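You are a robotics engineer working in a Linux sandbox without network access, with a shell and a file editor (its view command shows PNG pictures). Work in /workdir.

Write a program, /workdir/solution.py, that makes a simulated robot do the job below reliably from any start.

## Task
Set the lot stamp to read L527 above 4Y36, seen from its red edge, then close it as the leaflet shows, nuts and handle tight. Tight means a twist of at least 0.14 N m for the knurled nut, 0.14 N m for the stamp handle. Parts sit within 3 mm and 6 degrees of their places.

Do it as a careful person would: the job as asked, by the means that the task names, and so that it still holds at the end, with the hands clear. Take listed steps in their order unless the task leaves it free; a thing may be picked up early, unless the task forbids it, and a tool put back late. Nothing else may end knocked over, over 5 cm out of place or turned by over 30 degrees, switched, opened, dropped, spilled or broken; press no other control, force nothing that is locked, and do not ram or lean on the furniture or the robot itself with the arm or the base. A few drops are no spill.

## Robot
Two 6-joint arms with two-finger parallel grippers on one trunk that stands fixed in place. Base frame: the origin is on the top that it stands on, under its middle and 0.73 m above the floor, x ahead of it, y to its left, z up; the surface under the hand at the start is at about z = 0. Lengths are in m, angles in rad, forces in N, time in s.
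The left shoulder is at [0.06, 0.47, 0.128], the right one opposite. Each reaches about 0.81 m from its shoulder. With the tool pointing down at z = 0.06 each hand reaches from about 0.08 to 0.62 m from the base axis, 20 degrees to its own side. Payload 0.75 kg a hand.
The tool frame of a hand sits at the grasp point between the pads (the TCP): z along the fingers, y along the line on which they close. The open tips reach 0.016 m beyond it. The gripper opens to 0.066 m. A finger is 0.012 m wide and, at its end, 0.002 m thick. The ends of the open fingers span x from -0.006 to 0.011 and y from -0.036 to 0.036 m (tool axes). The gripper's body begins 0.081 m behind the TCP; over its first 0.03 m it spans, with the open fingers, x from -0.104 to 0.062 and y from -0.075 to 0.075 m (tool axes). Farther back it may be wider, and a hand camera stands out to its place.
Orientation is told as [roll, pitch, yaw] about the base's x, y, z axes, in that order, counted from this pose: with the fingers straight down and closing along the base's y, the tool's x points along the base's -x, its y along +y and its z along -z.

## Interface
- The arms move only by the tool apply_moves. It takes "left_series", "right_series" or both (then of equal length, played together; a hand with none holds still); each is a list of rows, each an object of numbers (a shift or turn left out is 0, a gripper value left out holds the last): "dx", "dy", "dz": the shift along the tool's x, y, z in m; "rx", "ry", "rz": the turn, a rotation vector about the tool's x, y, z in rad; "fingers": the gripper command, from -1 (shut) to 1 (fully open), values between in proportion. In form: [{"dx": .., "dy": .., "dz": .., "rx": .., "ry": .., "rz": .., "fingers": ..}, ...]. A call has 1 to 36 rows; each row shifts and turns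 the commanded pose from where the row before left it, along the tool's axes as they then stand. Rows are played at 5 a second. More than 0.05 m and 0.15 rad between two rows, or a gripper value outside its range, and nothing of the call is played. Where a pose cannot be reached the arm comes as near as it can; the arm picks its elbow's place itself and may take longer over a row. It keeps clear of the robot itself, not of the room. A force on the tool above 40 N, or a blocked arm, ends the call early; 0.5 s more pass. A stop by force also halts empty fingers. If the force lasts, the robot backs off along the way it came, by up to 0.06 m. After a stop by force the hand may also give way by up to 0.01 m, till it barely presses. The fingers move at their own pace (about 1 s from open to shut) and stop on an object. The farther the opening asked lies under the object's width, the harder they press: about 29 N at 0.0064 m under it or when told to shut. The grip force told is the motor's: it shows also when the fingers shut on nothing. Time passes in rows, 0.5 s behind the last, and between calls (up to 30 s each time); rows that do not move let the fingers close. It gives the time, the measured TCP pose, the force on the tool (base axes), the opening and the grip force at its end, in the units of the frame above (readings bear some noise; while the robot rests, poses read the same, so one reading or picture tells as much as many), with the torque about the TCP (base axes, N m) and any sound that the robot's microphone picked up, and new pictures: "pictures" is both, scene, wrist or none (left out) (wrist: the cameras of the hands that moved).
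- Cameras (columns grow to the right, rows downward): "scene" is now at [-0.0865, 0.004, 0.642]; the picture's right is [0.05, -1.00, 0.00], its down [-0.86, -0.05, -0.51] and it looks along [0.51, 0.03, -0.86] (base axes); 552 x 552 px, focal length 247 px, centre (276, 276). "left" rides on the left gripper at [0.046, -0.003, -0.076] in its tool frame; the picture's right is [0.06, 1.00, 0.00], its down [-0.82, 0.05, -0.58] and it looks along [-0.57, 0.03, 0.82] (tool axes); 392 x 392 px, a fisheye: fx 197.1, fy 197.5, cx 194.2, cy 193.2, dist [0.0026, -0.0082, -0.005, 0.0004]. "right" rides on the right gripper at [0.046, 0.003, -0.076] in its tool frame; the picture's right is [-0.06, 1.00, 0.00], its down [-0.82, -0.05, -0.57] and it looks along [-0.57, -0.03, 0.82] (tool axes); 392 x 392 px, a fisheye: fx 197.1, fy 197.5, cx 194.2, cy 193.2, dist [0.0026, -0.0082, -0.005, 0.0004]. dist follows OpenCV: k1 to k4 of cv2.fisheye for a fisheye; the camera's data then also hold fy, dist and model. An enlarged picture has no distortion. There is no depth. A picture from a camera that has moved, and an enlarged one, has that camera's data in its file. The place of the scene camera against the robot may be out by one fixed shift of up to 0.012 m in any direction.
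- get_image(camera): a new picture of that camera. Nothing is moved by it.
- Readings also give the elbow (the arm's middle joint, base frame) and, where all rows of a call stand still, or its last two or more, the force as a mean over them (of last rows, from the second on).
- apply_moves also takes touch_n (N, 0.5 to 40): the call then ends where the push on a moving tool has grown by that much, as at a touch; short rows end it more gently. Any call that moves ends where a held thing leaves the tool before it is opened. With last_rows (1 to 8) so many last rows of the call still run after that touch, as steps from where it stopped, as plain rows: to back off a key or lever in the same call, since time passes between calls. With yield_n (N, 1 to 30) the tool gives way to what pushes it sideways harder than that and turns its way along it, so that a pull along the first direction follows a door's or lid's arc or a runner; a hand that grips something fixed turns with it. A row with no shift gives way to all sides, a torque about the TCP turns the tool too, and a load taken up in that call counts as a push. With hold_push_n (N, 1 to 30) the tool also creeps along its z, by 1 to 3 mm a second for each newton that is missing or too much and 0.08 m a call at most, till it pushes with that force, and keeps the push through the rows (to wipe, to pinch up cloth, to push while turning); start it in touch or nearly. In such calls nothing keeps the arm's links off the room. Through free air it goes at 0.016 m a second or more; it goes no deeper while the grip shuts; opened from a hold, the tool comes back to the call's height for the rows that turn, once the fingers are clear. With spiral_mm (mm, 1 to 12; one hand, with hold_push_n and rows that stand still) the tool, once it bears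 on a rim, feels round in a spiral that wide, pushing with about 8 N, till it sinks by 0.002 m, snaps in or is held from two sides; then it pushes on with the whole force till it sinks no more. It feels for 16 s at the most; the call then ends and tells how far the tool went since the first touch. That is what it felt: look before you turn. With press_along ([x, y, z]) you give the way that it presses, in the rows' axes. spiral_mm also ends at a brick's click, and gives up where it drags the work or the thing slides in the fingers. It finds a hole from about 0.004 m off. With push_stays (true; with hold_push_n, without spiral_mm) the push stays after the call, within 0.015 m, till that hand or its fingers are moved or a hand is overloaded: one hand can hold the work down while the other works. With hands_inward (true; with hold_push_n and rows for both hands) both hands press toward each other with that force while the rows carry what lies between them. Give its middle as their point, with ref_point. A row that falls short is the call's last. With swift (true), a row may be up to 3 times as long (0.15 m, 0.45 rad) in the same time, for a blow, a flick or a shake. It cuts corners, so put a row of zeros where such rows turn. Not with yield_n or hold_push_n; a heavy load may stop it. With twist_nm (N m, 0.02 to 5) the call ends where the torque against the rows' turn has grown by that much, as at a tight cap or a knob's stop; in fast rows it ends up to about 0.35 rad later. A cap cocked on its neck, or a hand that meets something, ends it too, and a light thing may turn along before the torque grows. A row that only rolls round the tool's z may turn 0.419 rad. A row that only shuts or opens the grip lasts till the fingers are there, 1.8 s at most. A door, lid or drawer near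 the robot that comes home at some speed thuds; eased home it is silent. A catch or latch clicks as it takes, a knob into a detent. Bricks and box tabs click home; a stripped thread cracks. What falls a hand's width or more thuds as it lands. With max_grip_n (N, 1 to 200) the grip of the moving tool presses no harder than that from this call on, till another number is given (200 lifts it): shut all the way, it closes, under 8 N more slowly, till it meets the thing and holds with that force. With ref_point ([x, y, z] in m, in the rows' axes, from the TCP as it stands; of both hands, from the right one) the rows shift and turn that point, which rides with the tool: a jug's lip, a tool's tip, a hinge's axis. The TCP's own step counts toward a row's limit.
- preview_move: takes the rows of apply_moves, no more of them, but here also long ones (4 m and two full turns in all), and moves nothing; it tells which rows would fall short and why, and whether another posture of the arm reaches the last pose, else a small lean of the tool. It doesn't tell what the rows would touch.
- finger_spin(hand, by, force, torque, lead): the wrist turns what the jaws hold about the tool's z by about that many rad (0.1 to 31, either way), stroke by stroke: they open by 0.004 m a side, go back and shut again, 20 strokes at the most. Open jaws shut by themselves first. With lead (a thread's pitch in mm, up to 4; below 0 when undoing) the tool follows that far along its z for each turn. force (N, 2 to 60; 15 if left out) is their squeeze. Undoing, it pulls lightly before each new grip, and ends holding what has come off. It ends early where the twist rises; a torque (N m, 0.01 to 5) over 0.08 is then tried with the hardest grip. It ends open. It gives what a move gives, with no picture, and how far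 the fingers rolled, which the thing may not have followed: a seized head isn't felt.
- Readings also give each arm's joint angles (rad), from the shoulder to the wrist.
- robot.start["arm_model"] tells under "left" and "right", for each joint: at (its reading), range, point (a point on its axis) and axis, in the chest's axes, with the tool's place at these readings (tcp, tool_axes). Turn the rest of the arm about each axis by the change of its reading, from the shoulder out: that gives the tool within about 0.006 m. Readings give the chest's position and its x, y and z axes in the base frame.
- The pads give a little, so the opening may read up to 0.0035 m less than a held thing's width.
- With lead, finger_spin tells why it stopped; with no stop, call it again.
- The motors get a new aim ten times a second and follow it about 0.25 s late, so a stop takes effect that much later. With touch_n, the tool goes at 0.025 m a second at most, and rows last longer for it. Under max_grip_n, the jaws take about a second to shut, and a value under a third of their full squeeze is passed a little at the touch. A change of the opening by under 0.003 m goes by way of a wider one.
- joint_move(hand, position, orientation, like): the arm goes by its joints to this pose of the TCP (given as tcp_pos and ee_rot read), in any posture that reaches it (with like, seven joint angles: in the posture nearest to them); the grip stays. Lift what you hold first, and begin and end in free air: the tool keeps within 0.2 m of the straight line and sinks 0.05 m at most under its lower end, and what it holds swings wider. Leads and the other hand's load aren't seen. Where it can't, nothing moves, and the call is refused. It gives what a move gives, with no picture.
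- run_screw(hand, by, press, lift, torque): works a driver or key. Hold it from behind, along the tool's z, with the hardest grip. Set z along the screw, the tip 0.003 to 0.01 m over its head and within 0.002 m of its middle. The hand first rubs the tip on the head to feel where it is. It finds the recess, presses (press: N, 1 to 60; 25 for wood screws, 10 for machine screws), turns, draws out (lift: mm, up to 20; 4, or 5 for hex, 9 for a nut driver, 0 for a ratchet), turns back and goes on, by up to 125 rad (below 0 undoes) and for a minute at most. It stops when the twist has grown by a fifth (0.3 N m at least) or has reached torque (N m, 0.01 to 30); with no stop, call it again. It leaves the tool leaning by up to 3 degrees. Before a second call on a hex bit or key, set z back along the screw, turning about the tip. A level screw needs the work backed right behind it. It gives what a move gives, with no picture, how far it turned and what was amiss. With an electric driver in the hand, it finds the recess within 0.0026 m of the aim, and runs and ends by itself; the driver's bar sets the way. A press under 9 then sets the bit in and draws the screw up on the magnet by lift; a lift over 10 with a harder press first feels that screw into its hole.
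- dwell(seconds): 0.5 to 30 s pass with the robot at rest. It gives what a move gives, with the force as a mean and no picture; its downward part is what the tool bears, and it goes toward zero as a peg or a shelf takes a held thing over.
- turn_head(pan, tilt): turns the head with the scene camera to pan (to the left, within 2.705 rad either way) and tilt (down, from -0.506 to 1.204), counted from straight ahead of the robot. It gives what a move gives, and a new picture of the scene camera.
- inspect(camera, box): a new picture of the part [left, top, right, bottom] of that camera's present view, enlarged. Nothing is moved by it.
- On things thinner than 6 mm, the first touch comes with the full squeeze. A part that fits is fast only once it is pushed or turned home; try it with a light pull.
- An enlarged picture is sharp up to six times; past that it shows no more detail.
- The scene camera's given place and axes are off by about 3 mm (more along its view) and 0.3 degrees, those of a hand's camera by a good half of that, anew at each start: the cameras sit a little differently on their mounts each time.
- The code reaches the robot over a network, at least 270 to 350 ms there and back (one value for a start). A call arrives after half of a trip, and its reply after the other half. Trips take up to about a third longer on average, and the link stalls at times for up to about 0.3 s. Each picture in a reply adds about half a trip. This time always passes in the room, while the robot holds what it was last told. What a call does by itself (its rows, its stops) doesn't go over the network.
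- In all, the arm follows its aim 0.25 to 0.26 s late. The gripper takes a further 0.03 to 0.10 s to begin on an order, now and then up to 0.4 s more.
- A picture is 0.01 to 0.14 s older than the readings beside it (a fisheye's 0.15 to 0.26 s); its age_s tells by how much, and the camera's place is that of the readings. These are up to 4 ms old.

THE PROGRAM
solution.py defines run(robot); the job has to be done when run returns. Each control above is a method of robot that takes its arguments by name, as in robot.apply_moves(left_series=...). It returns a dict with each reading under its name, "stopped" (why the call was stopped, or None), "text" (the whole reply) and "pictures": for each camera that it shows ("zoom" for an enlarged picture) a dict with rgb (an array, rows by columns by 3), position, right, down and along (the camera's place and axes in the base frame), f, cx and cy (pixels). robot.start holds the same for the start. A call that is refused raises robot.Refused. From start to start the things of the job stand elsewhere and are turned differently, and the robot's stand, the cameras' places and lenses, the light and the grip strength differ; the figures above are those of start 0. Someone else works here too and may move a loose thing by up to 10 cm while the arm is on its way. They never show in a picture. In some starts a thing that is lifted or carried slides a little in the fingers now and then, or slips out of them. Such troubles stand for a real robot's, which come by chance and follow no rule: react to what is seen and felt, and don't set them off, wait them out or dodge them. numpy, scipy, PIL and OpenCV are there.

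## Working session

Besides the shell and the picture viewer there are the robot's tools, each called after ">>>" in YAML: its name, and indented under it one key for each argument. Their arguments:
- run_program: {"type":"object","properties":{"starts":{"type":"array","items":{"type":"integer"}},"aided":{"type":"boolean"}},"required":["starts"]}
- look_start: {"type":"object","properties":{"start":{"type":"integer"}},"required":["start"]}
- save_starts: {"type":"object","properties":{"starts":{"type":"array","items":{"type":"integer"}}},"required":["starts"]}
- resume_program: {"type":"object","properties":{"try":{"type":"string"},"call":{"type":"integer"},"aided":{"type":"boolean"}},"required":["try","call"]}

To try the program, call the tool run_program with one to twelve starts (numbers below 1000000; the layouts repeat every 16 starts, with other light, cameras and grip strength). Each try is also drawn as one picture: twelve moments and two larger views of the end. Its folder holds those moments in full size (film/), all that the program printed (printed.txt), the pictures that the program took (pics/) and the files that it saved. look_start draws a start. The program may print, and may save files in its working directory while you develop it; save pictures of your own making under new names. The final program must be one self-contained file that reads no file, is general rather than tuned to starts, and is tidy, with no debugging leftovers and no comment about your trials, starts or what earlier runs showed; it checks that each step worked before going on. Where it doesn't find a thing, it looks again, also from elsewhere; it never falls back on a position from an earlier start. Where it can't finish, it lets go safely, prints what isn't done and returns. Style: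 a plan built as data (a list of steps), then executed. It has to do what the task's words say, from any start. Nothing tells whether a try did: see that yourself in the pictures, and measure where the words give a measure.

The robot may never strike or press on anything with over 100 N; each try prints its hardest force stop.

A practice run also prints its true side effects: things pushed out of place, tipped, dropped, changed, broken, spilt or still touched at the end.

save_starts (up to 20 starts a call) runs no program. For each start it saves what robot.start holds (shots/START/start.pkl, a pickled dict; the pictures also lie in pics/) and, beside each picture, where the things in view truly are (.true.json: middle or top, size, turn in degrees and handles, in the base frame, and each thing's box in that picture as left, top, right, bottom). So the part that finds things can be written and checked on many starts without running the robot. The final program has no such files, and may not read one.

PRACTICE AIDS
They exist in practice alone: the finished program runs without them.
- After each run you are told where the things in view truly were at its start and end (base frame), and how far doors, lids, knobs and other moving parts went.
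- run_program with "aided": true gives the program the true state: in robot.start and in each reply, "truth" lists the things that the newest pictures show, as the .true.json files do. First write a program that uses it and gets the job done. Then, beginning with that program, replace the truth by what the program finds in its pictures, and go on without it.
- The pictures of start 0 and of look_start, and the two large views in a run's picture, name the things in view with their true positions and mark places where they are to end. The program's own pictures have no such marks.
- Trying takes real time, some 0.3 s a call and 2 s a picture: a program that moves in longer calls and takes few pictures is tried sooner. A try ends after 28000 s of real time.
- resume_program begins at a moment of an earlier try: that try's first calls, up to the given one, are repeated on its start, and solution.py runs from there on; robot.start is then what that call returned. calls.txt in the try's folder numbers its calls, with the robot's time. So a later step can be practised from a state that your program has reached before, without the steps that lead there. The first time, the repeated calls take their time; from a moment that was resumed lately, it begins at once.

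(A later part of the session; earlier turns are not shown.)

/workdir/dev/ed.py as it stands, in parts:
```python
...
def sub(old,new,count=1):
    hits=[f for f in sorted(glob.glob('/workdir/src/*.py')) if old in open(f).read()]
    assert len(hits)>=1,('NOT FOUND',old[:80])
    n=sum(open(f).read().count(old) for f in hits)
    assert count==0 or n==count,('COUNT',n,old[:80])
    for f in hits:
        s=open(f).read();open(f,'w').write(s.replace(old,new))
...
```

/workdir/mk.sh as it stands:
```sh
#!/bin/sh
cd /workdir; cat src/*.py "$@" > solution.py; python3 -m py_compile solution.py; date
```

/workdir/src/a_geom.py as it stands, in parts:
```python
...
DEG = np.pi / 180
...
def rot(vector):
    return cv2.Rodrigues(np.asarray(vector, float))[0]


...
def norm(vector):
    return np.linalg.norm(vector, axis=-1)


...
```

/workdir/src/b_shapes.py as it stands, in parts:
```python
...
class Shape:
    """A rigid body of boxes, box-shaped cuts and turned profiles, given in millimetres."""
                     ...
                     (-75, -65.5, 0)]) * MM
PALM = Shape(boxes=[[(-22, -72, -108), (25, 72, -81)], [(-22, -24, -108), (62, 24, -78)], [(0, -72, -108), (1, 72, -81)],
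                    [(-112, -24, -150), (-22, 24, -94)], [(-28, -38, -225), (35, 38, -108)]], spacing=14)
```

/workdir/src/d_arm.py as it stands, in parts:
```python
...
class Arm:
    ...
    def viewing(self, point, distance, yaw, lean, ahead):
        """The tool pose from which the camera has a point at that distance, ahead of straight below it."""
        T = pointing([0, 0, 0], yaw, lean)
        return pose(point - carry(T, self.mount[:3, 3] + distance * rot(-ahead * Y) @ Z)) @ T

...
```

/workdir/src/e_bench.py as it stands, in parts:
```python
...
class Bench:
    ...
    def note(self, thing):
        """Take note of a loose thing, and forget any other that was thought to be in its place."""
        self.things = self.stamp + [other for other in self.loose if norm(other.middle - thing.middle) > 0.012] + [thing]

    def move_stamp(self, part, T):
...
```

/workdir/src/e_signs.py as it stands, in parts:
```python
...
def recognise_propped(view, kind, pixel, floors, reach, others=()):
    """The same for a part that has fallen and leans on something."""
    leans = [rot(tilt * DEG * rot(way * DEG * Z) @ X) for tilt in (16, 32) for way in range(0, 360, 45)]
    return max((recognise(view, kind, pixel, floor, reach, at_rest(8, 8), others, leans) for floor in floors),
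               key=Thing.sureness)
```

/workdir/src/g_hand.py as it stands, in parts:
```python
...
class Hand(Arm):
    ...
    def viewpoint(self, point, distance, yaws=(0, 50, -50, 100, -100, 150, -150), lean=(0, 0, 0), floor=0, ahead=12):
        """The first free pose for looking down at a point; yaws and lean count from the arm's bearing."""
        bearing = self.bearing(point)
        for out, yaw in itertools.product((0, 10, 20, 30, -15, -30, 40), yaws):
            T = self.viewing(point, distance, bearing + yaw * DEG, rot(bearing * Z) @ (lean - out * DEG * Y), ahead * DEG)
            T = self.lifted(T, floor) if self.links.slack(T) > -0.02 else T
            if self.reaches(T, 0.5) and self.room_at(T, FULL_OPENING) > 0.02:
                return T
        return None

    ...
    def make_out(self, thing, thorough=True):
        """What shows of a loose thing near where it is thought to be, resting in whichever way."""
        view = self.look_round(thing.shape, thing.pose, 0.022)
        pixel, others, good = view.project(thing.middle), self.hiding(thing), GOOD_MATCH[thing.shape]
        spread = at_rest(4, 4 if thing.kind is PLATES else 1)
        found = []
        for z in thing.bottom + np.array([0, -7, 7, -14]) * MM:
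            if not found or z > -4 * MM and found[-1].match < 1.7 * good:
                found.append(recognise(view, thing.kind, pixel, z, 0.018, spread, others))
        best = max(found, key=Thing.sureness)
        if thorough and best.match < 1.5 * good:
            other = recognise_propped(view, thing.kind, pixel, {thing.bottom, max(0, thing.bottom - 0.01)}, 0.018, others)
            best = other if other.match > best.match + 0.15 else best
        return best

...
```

```bash
cd /workdir; cat src/h_route.py src/i_job.py
```

```text
# ---------------------------------------------------------------- choosing hands and grips

Leg = collections.namedtuple("Leg", "cost hand grip side_room target fitting", defaults=[None] * 5)
MOST_LEAN, MOST_SLANT = 61 * DEG, 16 * DEG          # of the hand: anywhere, and while it fits a part
SIDE_ROOMS = [(8, 6, 0, 0), (6, 3, 0, 0.4), (4, 1, 0, 1.5), (3, 0, -1.5, 4)]  # opening, spare, least room; cost


class Router:
    """Finds how to take a thing to its place, if need be by way of a free spot on the bench."""

    def __init__(self, hands, thing, whim=0.0, seed=0):
        self.hands, self.thing, self.kind, self.bench = hands, thing, thing.kind, hands[0].bench
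        self.whims = whim * np.random.default_rng(seed).random(len(self.kind.grips))
        self.known = {}
        sunk = self.bench.floor_at(thing.middle, self.bench.things + [RAILS]) - thing.bottom
        self.start = raised(thing.pose, sunk.clip(0, 6 * MM))  # a sagging arm sees things lower than they lie

    def strain(self, hand, T, grip):
        """How awkward it is for a hand to hold the thing at a pose, and how far the fingers can open there."""
        tool, span = T @ inv(grip), self.kind.span(grip)
        key = hand.name, span, (tool.round(4) + 0).tobytes()
            self.known[key] = np.inf, 0
            backed = [hand.lifted(tool @ pose(-back * Z), 0) for back in (0.02, 0.05)]
            if all(hand.reaches(near, 0.4) for near in backed + [tool, raised(tool, 0.02)]):
                for side, spare, least, cost in SIDE_ROOMS:
                    if all(hand.room_at(near, span + 2 * (side + spare) * MM, [self.thing]) > least * MM
                           for near in [tool] + backed) and hand.room_at(tool, span, [self.thing]) > least * MM:
                        stretch = np.interp(hand.links.slack(tool), [0.004, 0.015, 0.04], [4, 0.7, 0])
                        self.known[key] = cost + stretch + 0.15 * abs(hand.links.rough(tool)[5]), side * MM
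                        break

    def leg(self, start, ends, fitting=False):
        """The best single move from one pose to any of some others."""
        kind, best = self.kind, Leg(np.inf)
        for end in ends:
            ups = np.stack([kind.grips[:, :3, :3] @ T[2, :3] for T in (start, end)])
            leans = np.arccos(-ups[..., 2].clip(-1, 1))
            usable = np.all((leans < MOST_LEAN) & (np.abs(ups[..., 1]) < 0.5), axis=0)
            costs = np.sum((leans / 0.45) ** 2, axis=0) + self.whims
            if fitting:
                in_view = np.abs(kind.grips[:, 0, 0]) * (kind.shape.high[0] - kind.shape.high[1])
                usable &= (leans[1] < MOST_SLANT) & (kind.span(kind.grips) == kind.width.max()) & (in_view < 0.02)
                costs += 20 * leans[1] + 100 * in_view.clip(0)
            for i in sorted(np.flatnonzero(usable), key=costs.__getitem__):
                for hand in self.hands:
                    slack = hand.links.slack(end @ inv(kind.grips[i])) if fitting else np.inf
                    cost = costs[i] + np.interp(slack, [0.008, 0.02, 0.045], [20, 6, 0])
                    for T in (end, start) if fitting else (start, end):
                        cost += self.strain(hand, T, kind.grips[i])[0] if cost < best.cost else 0
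                    if cost < best.cost:
                        best = Leg(cost, hand, kind.grips[i], self.strain(hand, start, kind.grips[i])[1], end, fitting)
        return best

    def spots(self):
        """Free points of the bench top, the roomiest and handiest first."""
        points = np.array([(x, y, 0.004) for x in np.arange(0.1, 0.5, 0.015) for y in np.arange(-0.36, 0.37, 0.015)])
        room = self.bench.room(points, [self.thing], most=0.05 + self.kind.shape.high[0])
        worth = np.where(room > 0.022 + self.kind.shape.high[1], room - 0.1 * norm(points - 0.26 * X), -np.inf)
        for _ in range(12):
            best = points[worth.argmax()]
            if worth.max() > -np.inf:
                yield best * [1, 1, 0]
            worth[norm(points - best) < 0.055] = -np.inf

    def lays(self, spot, rests):
        """The poses in which the thing can be left at a spot."""
        for rest, yaw in itertools.product(rests, ANY_WAY):
            T = flat(spot, yaw * DEG) @ pose(-carry(rest, self.kind.shape.middle) * [1, 1, 0]) @ rest
            if self.bench.room(carry(T, self.kind.skin), [self.thing]).min() > 0.012:
                yield T

    def first_leg(self, goals):
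        """The first move on the best way to any of the goals; with none, the best move to a free spot.

        A thing is put down upright if possible, or else one or two quarter turns from that.
        """
        best = self.leg(self.start, goals, fitting=True)
        rests = [[rest for rest, _ in self.kind.rests if round(rest[2, 2]) == up] for up in (1, 0, -1)]
        for quarters, least in enumerate((3, 60, 120)):
            for rank, spot in enumerate(self.spots() if best.cost > least else ()):
                onward = list(self.lays(spot, rests[quarters - 1])) if quarters else goals
                for T in self.lays(spot, rests[quarters]):
                    leg = self.leg(self.start, [T])
                    cost = least + 0.15 * rank + leg.cost
                    if cost < best.cost:
                        cost += min(self.leg(T, onward, fitting=onward is goals).cost, 25 + 20 * abs(spot[1]))
                        best = leg._replace(cost=cost) if cost < best.cost else best
                if rank > 2 and best.cost < least + 22:
                    break
        if best.hand is None:
            raise Setback(f"no hand can take the {self.thing}")
        return best

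    def unloading(self, hand):
        """Where a hand can put down the thing that it holds."""
        rests = [rest for rest, _ in self.kind.rests]
        for spot in self.spots():
            choices = [(self.strain(hand, T, hand.grip)[0] + tilt_of(T), T) for T in self.lays(spot, rests)
                       if tilt_of(T @ inv(hand.grip)) > np.pi - MOST_LEAN]
            cost, T = min(choices, key=lambda choice: choice[0], default=(np.inf, None))
            if cost < np.inf:
                return T
        raise Setback(f"there is no room to put down the {self.thing}")


# ---------------------------------------------------------------- the job

VIEWPOINTS = [(0.24, 0, 0, 0), (0.19, 70, 0, 0), (0.22, 140, 20, 40), (0.23, 30, 25, -70),  # distance, yaw,
              (0.26, 0, 30, 0), (0.23, -30, 25, 70), (0.22, -140, 20, -40), (0.19, -70, 0, 0)]  # lean, its side


class Job:
    """The steps of the plan. Each raises Setback unless it has seen or felt that it worked."""

    def __init__(self, robot):
        self.robot, self.bench = robot, Bench()
        self.hands = [Hand(robot, name, self.bench) for name in ("left", "right")]
        self.out = None                            # the hand that is over the bench
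        self.head_error = np.zeros(3)              # where the hands find things, less where the head sees them
        self.fitted = {}
        self.attempt = 0

    def bring_out(self, hand):
        if self.out not in (None, hand):
            self.out.park()
        self.out = hand
        return hand

    def hands_near(self, thing):
        return sorted(self.hands, key=lambda hand: abs(norm(thing.middle - hand.links.shoulder) - 0.2))

    def hand_over(self, thing):
        """A hand that can look at a thing, if possible the one that is out."""
        handy = self.out and norm(thing.middle - self.out.links.shoulder) < 0.55
        return self.out if handy else self.bring_out(self.hands_near(thing)[0])

    def free_hand(self):
        """Put down whatever is in the fingers, or let go of it where it is."""
        hand = self.out
        if hand is None:
            return
        hand.send([], rest=5)
        with contextlib.suppress(Setback):
            if hand.holds():
                hand.rise(0.03)
            else:
                hand.let_go()
        if hand.holds():
            hand.set_down(Router([hand], hand.held).unloading(hand), look=False)

    def recover(self):
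        self.free_hand()
        self.look_over()

    # -- getting ready

    def raise_hands(self):
        for hand in self.hands:
            hand.relax()
            hand.go(hand.lifted(hand.tool, 0.28))

    def look_over(self):
        """Find everything on the bench anew, with both arms out of the way."""
        for hand in self.hands:
            hand.park(PARKING[self.attempt // 2 % 2])
        self.out, bench, stamp = None, self.bench, self.bench.stamp
        survey = Survey(overhead(self.robot), [hand.links.shoulder for hand in self.hands], self.head_error)
        cover, bench.things = bench.cover, []
        bench.fixtures, bench.boards = survey.fixtures(), survey.boards()
        seen = survey.parts(PLATES, bench) if cover is not bench.frame else survey.frame(bench, stamp)
        bench.things = stamp or seen[:1]
        if not bench.things:
            raise Setback("the frame is not to be seen")
        if not stamp:
            bench.frame, bench.frame.seat = seen[0], np.eye(4)
        elif seen:
            poses = [seen[0].pose @ flat([0, 0, 0], turn) for turn in cover.kind.turns]
            T = min(poses, key=lambda T: norm(gap(T, cover.pose)[3:]))
            middle = survey.view.ground(survey.view.project(T[:3, 3]), cover.seat[2, 3])
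            bench.move_stamp(cover, flat(middle, yaw_of(T)))
            cover.seen_by = None
        for kind in (PLATES, HANDLES, NUTS, TYPES):
            bench.things += survey.parts(kind, bench) if kind is not bench.cover.kind else []

    def calibrate(self, rank):
        """Look at the frame from several sides to learn how far an arm's readings are out."""
        frame = self.bench.frame
        hand = self.bring_out(self.hands_near(frame)[rank])
        prior, sightings, fingers_seen = frame.pose, [], False
        hand.offsets, hand.mount = np.zeros(6), hand.seen_mount
        for distance, yaw, lean, side in VIEWPOINTS:
            T = hand.viewpoint(frame.middle, distance, [yaw], lean * DEG * rot(side * DEG * Z) @ -Y, floor=0.085)
            if T is None:
                continue
            hand.travel(T, opening=FULL_OPENING)
            fingers_seen = fingers_seen or hand.find_fingers()
            reach, turn = (0.045, 9) if len(sightings) < 2 else (0.012, 3)
            view = hand.look_round(FRAME, frame.pose, reach / 2)
            guesses = [frame.pose @ flat([0, 0, 0], a * DEG) for a in sorted(range(-turn, turn + 1, 3), key=abs)]
            fit = gauge(view, FRAME, guesses, reach, [0.02] * 3 + [0.1] * 3, hand.hiding(frame))
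            if fit.match > 0.5 and fit.count > 150:
                sightings.append((hand.q, view.camera, fit))
                frame.pose, misfit = hand.calibrate(sightings, prior, np.array([3 - rank, 3 - rank, 0.5, 1, 1, 5]) * MM)
                if misfit > 2.5:
                    raise Setback("the frame has moved")
        if len(sightings) < 4:
            raise Setback(f"the {hand.name} hand's camera did not find the frame")
        if rank == 0:
            self.head_error = gap(frame.pose, prior)[:3] * [1, 1, 0]
            self.bench.shift(self.head_error)

    # -- fitting the parts

    def hunt(self, place):
        """Search with a hand's camera for parts that the head has not made out; yields whenever one turns up."""
        bench, kind = self.bench, place.kind
        while bench.hunches.get(kind):
            hunch = bench.hunches[kind].pop(0)
            with contextlib.suppress(Setback):
                yield self.hand_over(hunch).scout(hunch)
        hand = self.hand_over(bench.frame)
        hand.hover(bench.frame)
        spots = carry(bench.frame.pose, np.array(list(itertools.product(range(-66, 67, 33), (-30, 0, 30), [0]))) * MM)
        seat = raised(place.poses(bench.frame)[0], kind.thread)
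        for T in [seat] + [pose(spot + bench.floor_at(spot) * Z) for spot in spots]:
            thing = hand.make_out(Thing(kind, T), thorough=False)
            if thing.sureness() > 1.6 * GOOD_MATCH[kind.shape] and bench.room(thing.middle[None])[0] > -4 * MM:
                yield bench.note(thing)

    def choose(self, place):
        """The loose part for a place; failing that, one whose sign does not show or may have been misread."""
        def rank(thing):
            doubts = sum(norm(blank - thing.middle) < 0.02 for blank in self.bench.blanks)
            return (doubts + 1.5 * (thing.sign != place.sign), thing.legibility,
                    norm(thing.middle - place.poses(self.bench.frame)[0][:3, 3]))

        for _ in itertools.chain([None], self.hunt(place)):
            things = [thing for thing in self.bench.loose if thing.kind is place.kind
                      and (thing.sign == place.sign or not thing.seen_by
                           or thing.sign is None and tilt_of(thing.pose) > 30 * DEG)]
            if things:
                return min(things, key=rank)
        raise Setback(f"the {place} is not to be seen")

    def in_the_way(self, place, wanted):
        """Some other loose thing that lies where a part has to go."""
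        kind = place.kind
        body = np.concatenate([kind.shape.middle + share * (kind.skin - kind.shape.middle) for share in (0.3, 0.7, 1)])
        points = carry(place.poses(self.bench.frame)[0], body)
        return next((other for other in self.bench.loose if other is not wanted
                     and other.shape.distance(carry(inv(other.pose), points)).min() < 3 * MM), None)

    def confirm(self, thing, place):
        """Count a part that is at its place as fitted if it looks so, or else find out how it lies."""
        frame = self.bench.frame
        if thing.kind is not PLATES:
            self.out.examine_stamp()
        if self.out.sits(thing, place):
            thing.pose = raised(place.nearest(frame, thing.pose), thing.thread_left)
            thing.seat, self.fitted[place] = inv(frame.pose) @ thing.pose, thing
        else:
            self.out.scout(thing)

    def fit(self, place):
        """Take the right part to its place, turning it or passing it on by way of the bench where need be."""
        for _ in range(16):
            if place in self.fitted:
                return self.fitted[place]
            wanted = self.choose(place)
            thing = self.in_the_way(place, wanted) or wanted
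            goals = place.poses(self.bench.frame) if thing is wanted else []
            if not thing.seen_by:
                self.hand_over(thing).scout(thing)
            else:
                leg = Router(self.hands, thing, whim=min(0.5 * self.attempt, 2), seed=self.attempt).first_leg(goals)
                hand = self.bring_out(leg.hand)
                hand.pick(thing, leg.grip, leg.side_room)
                if leg.fitting:
                    hand.insert(place, leg.target)
                else:
                    hand.set_down(leg.target)
            for _ in range(2):
                if goals and place not in self.fitted and norm(gap(thing.pose, goals[0])[:3]) < 0.02:
                    self.confirm(thing, place)
        raise Setback(f"the {place} does not get to its place")

    def check(self, places):
        """Look over some fitted parts, and see again to those that do not sit right."""
        hand = self.hand_over(self.bench.frame)
        hand.hover(self.bench.frame)
        hand.examine_stamp()
        for place, thing in list(self.fitted.items()):
            if place in places and not hand.sits(thing, place):
                del self.fitted[place]
                thing.seat = thing.seen_by = None
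        for place in places:
            self.fit(place)

    def turner(self, thing):
        hand = max(self.hands, key=lambda hand: len(hand.rolls(thing)) * (1.3 if hand is self.out else 1))
        if len(hand.rolls(thing)) < 6:
            raise Setback(f"no hand can turn the {thing}")
        return self.bring_out(hand)

    def screw(self, place, twist, short=-np.inf):
        if self.attempt and place in self.fitted:
            self.check([place])
        thing = self.fit(place)
        self.turner(thing).screw(thing, place, twist, short)

    def relieve(self, place, other):
        """Ease the other nut, which levers the plate up against this one, and then tighten this one."""
        thing = self.fit(other)
        self.turner(thing).unscrew(thing, 2.0)
        self.screw(place, TIGHT)


SNUG, TIGHT = 0.11, 0.14 + 0.1                     # N m; tight leaves a margin for the wrist's friction
LETTERING = [Place(TYPES, (x, y, 0), sign) for (x, y), sign in zip(POCKETS, "L527" "4Y36")]
BACK = Place(PLATES, (0, 0, 28))
FIRST_NUT, SECOND_NUT = (Place(NUTS, (x, y, 34)) for x, y in STUDS)
GRIP = Place(HANDLES, (0, 0, 48))

PLAN = [
    ("raise the hands", Job.raise_hands),
    ("look over the bench", Job.look_over),
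    ("calibrate the nearer arm", Job.calibrate, 0),
    ("calibrate the other arm", Job.calibrate, 1),
    *[(f"set the {place.sign}", Job.fit, place) for place in LETTERING],
    ("proofread the types", Job.check, LETTERING),
    ("put on the back plate", Job.fit, BACK),
    # Either nut alone would lever the plate off the types, so they come down by turns.
    ("run the first nut nearly down", Job.screw, FIRST_NUT, SNUG, 0.2 * MM),
    ("run the second nut down", Job.screw, SECOND_NUT, SNUG),
    ("ease the second nut and tighten the first", Job.relieve, FIRST_NUT, SECOND_NUT),
    ("tighten the second nut", Job.screw, SECOND_NUT, TIGHT),
    ("tighten the first nut once more", Job.screw, FIRST_NUT, TIGHT),
    ("screw the handle tight", Job.screw, GRIP, TIGHT),
]
ATTEMPTS = 8


def carry_out(job, title, action, *arguments):
    for job.attempt in range(ATTEMPTS):
        try:
            if job.attempt:
                job.recover()
            action(job, *arguments)
            return True
        except (Setback, job.robot.Refused) as trouble:
            print(f"Could not {title}: {trouble}.")
    return False


def run(robot):
    job = Job(robot)
    undone = list(itertools.dropwhile(lambda step: carry_out(job, *step), PLAN))
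    for tidy in [job.free_hand] * bool(undone) + [hand.park for hand in job.hands]:
        try:
            tidy()
        except (Setback, robot.Refused) as trouble:
            print(f"While clearing the hands: {trouble}.")
    print("Not done: " + "; ".join(step[0] for step in undone) if undone else "The stamp is set and closed.")
```

```bash
cd /workdir; cat /tmp/bash_jobs.1000/542ed2a3c22c/rc; tail -c 600 /tmp/o1.txt; echo; awk 'length>120 {print FILENAME": "FNR": "length}' src/*.py; cat dev/ed.py; cat dev/logw.py dev/tracew.py dev/drop.py
```

```text
187 10 MISS stamp handle t0 hunch [ 55.  88. 100.] FALSE type 8 [329. 248.  23.] | 130 9 12 FALSE type 8 [381. 294.  23.] FALSE type 9 [381. 234.  23.] | 130 234 12 FALSE type 8 [382. 295.  23.] FALSE type 9 [382. 235.  23.] | 130 282 12 FALSE type M [299. 356.  23.] FALSE type 8 [384. 296.  23.] FALSE type 9 [383. 236.  24.] | 130 581 11 MISS knurled nut t0 hunch [  6. 343. 531.] FALSE type 8 [383. 294.  23.] FALSE type 9 [383. 234.  24.] | 130 655 10 FALSE type 9 [384. 237.  24.] | 130 1118 12 FALSE type 9 [384. 236.  24.] | 131 9 13 | 131 269 12 FALSE type 8 [384. 345.  24.] | 131 410 12 | 
src/b_shapes.py: 150: 121
src/e_bench.py: 143: 121
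src/g_hand.py: 115: 122
src/g_hand.py: 147: 122
import glob
def sub(old,new,count=1):
    hits=[f for f in sorted(glob.glob('/workdir/src/*.py')) if old in open(f).read()]
    assert len(hits)>=1,('NOT FOUND',old[:80])
    n=sum(open(f).read().count(old) for f in hits)
    assert count==0 or n==count,('COUNT',n,old[:80])
    for f in hits:
        s=open(f).read();open(f,'w').write(s.replace(old,new))
def between(a,b,new):
    hits=[f for f in sorted(glob.glob('/workdir/src/*.py')) if a in open(f).read()]
    assert len(hits)==1,(hits,a)
    s=open(hits[0]).read();assert s.count(a)==1,a
    i=s.index(a);j=s.index(b,i+len(a)) if b else len(s)
    open(hits[0],'w').write(s[:i]+new+s[j:])


import pickle, sys, io, traceback
class Log:
    def __init__(s,robot):
        s.r=robot;s.log=[];s.start=robot.start;s.Refused=robot.Refused;s.n=0;s.t=0
        s.add('start',{},robot.start)
    def add(s,name,kw,r):
        d={k:v for k,v in r.items() if k!='pictures'};d['n']=s.n;s.t=r.get('time',s.t)
        d['pictures']={c:{k:v for k,v in p.items() if k!='rgb'} for c,p in (r.get('pictures') or {}).items()}
        s.log.append((name,kw,d))
    def note(s,**k): s.log.append(('note',dict(k,n=s.n),{}))
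    def __getattr__(s,name):
        def f(**kw):
            s.n+=1;r=getattr(s.r,name)(**kw);s.add(name,kw,r);return r
        return f
    def save(s): pickle.dump(s.log,open('log.pkl','wb'))
np.set_printoptions(precision=2,suppress=True,linewidth=200)
def show6(v): return '[%.2f %.2f %.2f | %.2f %.2f %.2f]'%(*(v[:3]/MM),*(v[3:]/DEG))
def logged(main):
    def run(robot):
        global LOG
        LOG=Log(robot);old=sys.stdout;sys.stdout=open('out.txt','w',buffering=1)
        try: main(LOG)
        except Exception: traceback.print_exc(file=sys.stdout);old.write('CRASH '+traceback.format_exc()[-300:])
        finally: sys.stdout.close();sys.stdout=old;LOG.save()
    return run


import time as _time, base64, zlib
_G=globals()
def _nm(s): return next((k for k,v in _G.items() if v is s),'?')
def things_of(r):
    tr=r.get('truth') or [];tr=tr['things'] if isinstance(tr,dict) else tr
    return [t for t in tr if 'foot_top_z' in t]
def _extra(r): return [l for l in r['text'].split('\n') if not l.startswith(('time','left_','right_','chest','head','truth','left joints','right joints'))]
def _at(): return '[%d t%.0f]'%(LOG.n,LOG.t)
def _logged(fn):
    def new(view,shape,guesses,reach,spread,others=(),**k):
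        f=fn(view,shape,guesses,reach,spread,others,**k);by=sys._getframe(1).f_code.co_name
        if len(view.rgb)<600 and by!='gauge':
            if by=='examine':by=sys._getframe(2).f_code.co_name
            print('   ',_at(),by,_nm(shape),'m%.2f n%d'%(f.match,f.count),show6(gap(f.pose,guesses[0])))
            LOG.note(tag=_nm(shape),cam=view.camera,pose=f.pose,guesses=guesses,reach=reach,spread=spread,others=[(_nm(s),T) for s,T in others],blur=view.blur,clear=zlib.compress(np.packbits(view.clear).tobytes()),match=f.match,by=by)
        return f
    return new
measure,gauge=_logged(measure),_logged(gauge)
def _true(thing):
    for n,k,r in LOG.log[::-1]:
        if things_of(r):
            c=[t for t in things_of(r) if thing.kind.name in t['name']];t=min(c,key=lambda t:norm(thing.middle-t['centre']),default=None)
            return 'true %s %s y%.0f t%.0f'%(t['name'][:9],(np.array(t['centre'])/MM).round(),t['yaw'],t['tilt']) if t else ''
    return ''
def _after(cls,name,text):
    old=getattr(cls,name)
    def new(s,*a,**k):
        r=old(s,*a,**k);t=text(s,r,*a)
        if t:print('  ',_at(),name,t)
        return r
    setattr(cls,name,new)
def _F(h): return 'o%.1f F%s M%.2f'%(h.opening/MM,np.array(h.reply[h.name+'_force']),h.twist)
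def _th(t): return '%s %s y%.0f t%.0f'%(t,(t.middle/MM).round(),yaw_of(t.pose)/DEG,tilt_of(t.pose)/DEG)
_after(Router,'first_leg',lambda s,g,goals:'%s %s c%.1f side %d lean %d,%d %s'%(_th(s.thing),g.hand.name,g.cost,g.side_room/MM,*[180.5-tilt_of(T@inv(g.grip))/DEG for T in (s.thing.pose,g.target)],'FIT' if g.fitting else g.target[:2,3]))
_after(Hand,'scout',lambda h,r,t:h.name+' '+_th(t)+' '+_true(t))
_after(Hand,'pick',lambda h,r,t,g,s:_F(h)+show6(gap(h.grip,g)))
_after(Hand,'aim',lambda h,r,m:show6(gap(h.links.forward(h.lowering(m[2,3])+h.offsets)@h.grip,m))+' z%.1f'%(gap(h.tool@h.grip,m)[2]/MM))
_after(Hand,'push_home',lambda h,r,G:'%s %s %s %s'%(h.held.kind.name,r,show6(gap(h.tool@h.grip,G)),_F(h)))
_after(Hand,'sits',lambda h,r,t,p:'%s %s %s'%(r,t,_true(t)))
_M=[]
_after(Hand,'stroke',lambda h,r,t,*a:_M.append('%.0f'%(100*h.twist)))
def _wind(h,r,t,*a):
    s='%s roll %.2f left %.2f z %.1f %s %s M %s'%(r,h.roll,t.thread_left/MM,t.seat[2,3]/MM,_F(h),_true(t),' '.join(_M));_M.clear();return s
_after(Hand,'wind',_wind);_after(Hand,'unscrew',_wind)
_after(Hand,'set_down',lambda h,r,*a:'done')
_after(Arm,'take',lambda h,r,reply:' '.join(_extra(reply))[:200] if LOG.n else '')
_after(Job,'look_over',lambda j,r:'; '.join(_th(t) for t in [j.bench.frame]+j.bench.loose))
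_after(Job,'calibrate',lambda j,r,*a:'%s %s %s %s %s'%(j.out.name,j.out.offsets/DEG,show6(gap(j.out.seen_mount,j.out.read_mount)),show6(gap(j.out.mount,j.out.seen_mount)),j.head_error/MM))
class _P(pickle.Pickler):
    def persistent_id(s,o):
        if o is LOG:return 'LOG'
        if isinstance(o,(Kind,Shape,Place)) or (isinstance(o,type) and _G.get(o.__name__) is o):
            return ('L',LETTERING.index(o)) if isinstance(o,Place) and o.sign else _nm(o)
class _U(pickle.Unpickler):
    def persistent_load(s,i): return LETTERING[i[1]] if isinstance(i,tuple) else _G[i]
_carry=carry_out
def carry_out(job,title,*a):
    keep=[(h.reply,h.lens) for h in job.hands]
    for h in job.hands:h.reply=None;h.lens=dict(h.lens,rgb=[0]*392)
    b=io.BytesIO();_P(b).dump(job);LOG.note(state=base64.b64encode(zlib.compress(b.getvalue())).decode(),title=title)
    for h,k in zip(job.hands,keep):h.reply,h.lens=k
    print('==',_at(),title,'cpu %.0f'%_time.process_time());LOG.save()
    if title==_G.get('STOP'):raise KeyboardInterrupt
    return _carry(job,title,*a)
_run=run
@logged
def run(robot):
    global Job,PLAN
    if 'STATE' in _G:
        job=_U(io.BytesIO(zlib.decompress(base64.b64decode(STATE)))).load();LOG.n=CALL
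        PLAN=PLAN[[s[0] for s in PLAN].index(TITLE):];real=Job
        real.__new__=lambda c,*a:job;real.__init__=lambda *a:None
    try:_run(robot)
    except KeyboardInterrupt:pass


_rng=np.random.default_rng(None)
_travel=Hand.travel
_drops=collections.Counter()
def _dropping(h,target,opening=None):
    if h.held and h.holds() and _drops[h.held.kind.name]<(2 if h.held.kind is TYPES else 1) and _rng.random()<(0.2 if h.held.kind is TYPES else 0.4 if h.held.kind is NUTS else 0.8):
        _drops[h.held.kind.name]+=1
        follow=h.follow
        def partial(poses,**k):
            del h.follow
            i=max(2,int(len(poses)*_rng.uniform(0.55,1)));h.follow(poses[:i])
            print('   ',_at(),'DROP',h.held);h.send([],opening=0.05,rest=2);h.send([],opening=0,rest=2)
            h.follow(poses[i-1:],**k)
        h.follow=partial
    try:_travel(h,target,opening)
    finally:h.__dict__.pop('follow',None)
Hand.travel=_droppingcat: /tmp/bash_jobs.1000/542ed2a3c22c/rc: No such file or directory
```

```bash
cd /workdir/dev; timeout 500 python3 kin.py 6 11 15 2>&1 | tail -30
```

```text
6 views [8, 8] t1897 calls 779 pics 182 cpu 43 L:L>(0.25 0.00) | L:R | 5:L>(0.25 0.00) | 5:R | 2:L>(0.25 0.00)/15,15 | 2:R | 7:L>(0.25 0.00) | 7:R | 4:L>(0.25 0.00) | 4:R | Y:L>(0.25 0.00) | Y:R | 3:L>(0.25 0.00) | 3:R | 6:L>(0.25 0.00) | 6:R | bac:R | nut:R | r5.2 | nut:R | r5.2 | han:R | r5.2
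11 views [8, 7] t1816 calls 756 pics 176 cpu 39 L:L>(0.27 0.00)/15,15 | L:L | 5:L | 2:L | 7:L | 4:L | Y:L>(0.27 0.00)/45,45 | Y:L | typ:L>(0.27 0.00)/45,45 | 3:L | 6:L | bac:L | nut:R>(0.26 0.00) | nut:L | l5.2 | nut:R>(0.26 0.00) | nut:L | l5.2 | han:R>(0.27 0.00) | han:L | l5.2
15 views [6, 8] t1933 calls 811 pics 182 cpu 47 L:L>(0.25 0.00) | L:R | 5:R | 2:L>(0.25 0.00) | 2:R | 7:L>(0.25 0.00) | 7:R | 4:R | Y:L>(0.25 0.00) | Y:R | 3:L>(0.25 0.00) | 3:R | 6:R | bac:R>(0.16 0.03)/15,15 | bac:R | nut:R | r5.2 | nut:L>(0.26 0.00) | nut:R | r3.1 | han:R | r5.2
```

```bash
cd /workdir/dev; kill -- -$(cat /tmp/bash_jobs.1000/542ed2a3c22c/pid) 2>/dev/null; cp -r ../src ../src_bak6; python3 - <<'E'
from ed import *
sub('''PALM = Shape(boxes=[[(-22, -72, -108), (25, 72, -81)], [(-22, -24, -108), (62, 24, -78)], [(0, -72, -108), (1, 72, -81)],
                    [(-112, -24, -150), (-22, 24, -94)], [(-28, -38, -225), (35, 38, -108)]], spacing=14)''',
'''PALM = Shape(boxes=[[(-22, -72, -108), (25, 72, -81)], [(-22, -24, -108), (62, 24, -78)],
                    [(0, -72, -108), (1, 72, -81)], [(-112, -24, -150), (-22, 24, -94)],
                    [(-28, -38, -225), (35, 38, -108)]], spacing=14)''')
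sub('''        self.things = self.stamp + [other for other in self.loose if norm(other.middle - thing.middle) > 0.012] + [thing]
''','''        others = [other for other in self.loose if norm(other.middle - thing.middle) > 0.012]
        self.things = self.stamp + others + [thing]
''')
sub('''            T = self.viewing(point, distance, bearing + yaw * DEG, rot(bearing * Z) @ (lean - out * DEG * Y), ahead * DEG)
''','''            leaning = rot(bearing * Z) @ (lean - out * DEG * Y)
            T = self.viewing(point, distance, bearing + yaw * DEG, leaning, ahead * DEG)
''')
sub('''            other = recognise_propped(view, thing.kind, pixel, {thing.bottom, max(0, thing.bottom - 0.01)}, 0.018, others)
''','''            floors = {thing.bottom, max(0, thing.bottom - 0.01)}
            other = recognise_propped(view, thing.kind, pixel, floors, 0.018, others)
''')
E
cd ..; ./mk.sh dev/logw.py dev/tracew.py; ls runs | tail -3; head -c 1500 runs/$(ls runs | tail -1)/calls.txt; cat dev/sum.sh; df -h /workdir | tail -1
```

```text
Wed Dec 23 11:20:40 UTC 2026
022_start139
022_start140
022_start143
1 0.9 s joint_move
2 2.7 s apply_moves
3 3.8 s joint_move
4 5.6 s apply_moves
5 6.6 s joint_move
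6 10.8 s apply_moves
7 12.1 s joint_move
8 17.9 s apply_moves
9 19.5 s turn_head
10 20.1 s inspect
11 20.7 s inspect
12 21.3 s inspect
13 21.9 s inspect
14 22.5 s inspect
15 23.1 s inspect
16 23.7 s inspect
17 24.3 s inspect
18 25.1 s inspect
19 25.6 s inspect
20 26.3 s inspect
21 26.9 s inspect
22 27.5 s inspect
23 28.1 s inspect
24 28.7 s inspect
25 29.2 s inspect
26 29.8 s inspect
27 56.6 s joint_move
28 62.9 s apply_moves
29 63.2 s inspect
30 63.8 s inspect
31 65.7 s joint_move
32 70.2 s apply_moves
33 70.5 s inspect
34 72.5 s joint_move
35 78.0 s apply_moves
36 78.3 s inspect
37 80.3 s joint_move
38 88.5 s apply_moves
39 90.4 s apply_moves
40 90.7 s inspect
41 92.7 s joint_move
42 97.2 s apply_moves
43 97.5 s inspect
44 99.6 s joint_move
45 103.5 s apply_moves
46 103.8 s inspect
47 106.1 s joint_move
48 114.3 s apply_moves
49 115.3 s apply_moves
50 115.6 s inspect
51 117.7 s joint_move
52 123.2 s apply_moves
53 123.5 s inspect
54 125.7 s joint_move
55 133.8 s apply_moves
56 135.1 s apply_moves
57 136.1 s joint_move
58 144.2 s apply_moves
59 145.5 s apply_moves
60 145.8 s inspect
61 146.3 s inspect
62 148.1 s joint_move
63 152.7 s apply_moves
64 153.0 s inspect
65 154.9 s joint_move
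66 159.2 s apply_moves
67 159.5 s inspect
68 161.5 s joint_move
69 165.8 s apply_moves
70 166.1 s inspect
71 168.1 s joint_move
72 175.0 s apply_moves
73 175.3 s inspect
74 177.2 s joint_move
75 18#!/bin/bash
for d in /workdir/runs/$1_*; do f=$d/out.txt; [ -f $f ] || f=$d/printed.txt; echo "#### $(basename $d) pushes ok/fail $(grep -c 'push_home.*True' $f)/$(grep -c 'push_home.*False' $f) sitsFalse $(grep -c 'sits False' $f)"; awk 'match($0,/\[[0-9]+ t/){n=substr($0,RSTART+1,RLENGTH-3)+0} /DROP|Could not|Not done|set and closed|Traceback|While clear/{print n,$0}' $f | sed 's/; the commanded pose.*//' | cut -c1-140; done
/dev/vda        252G  6.5G   75G   8% /
```

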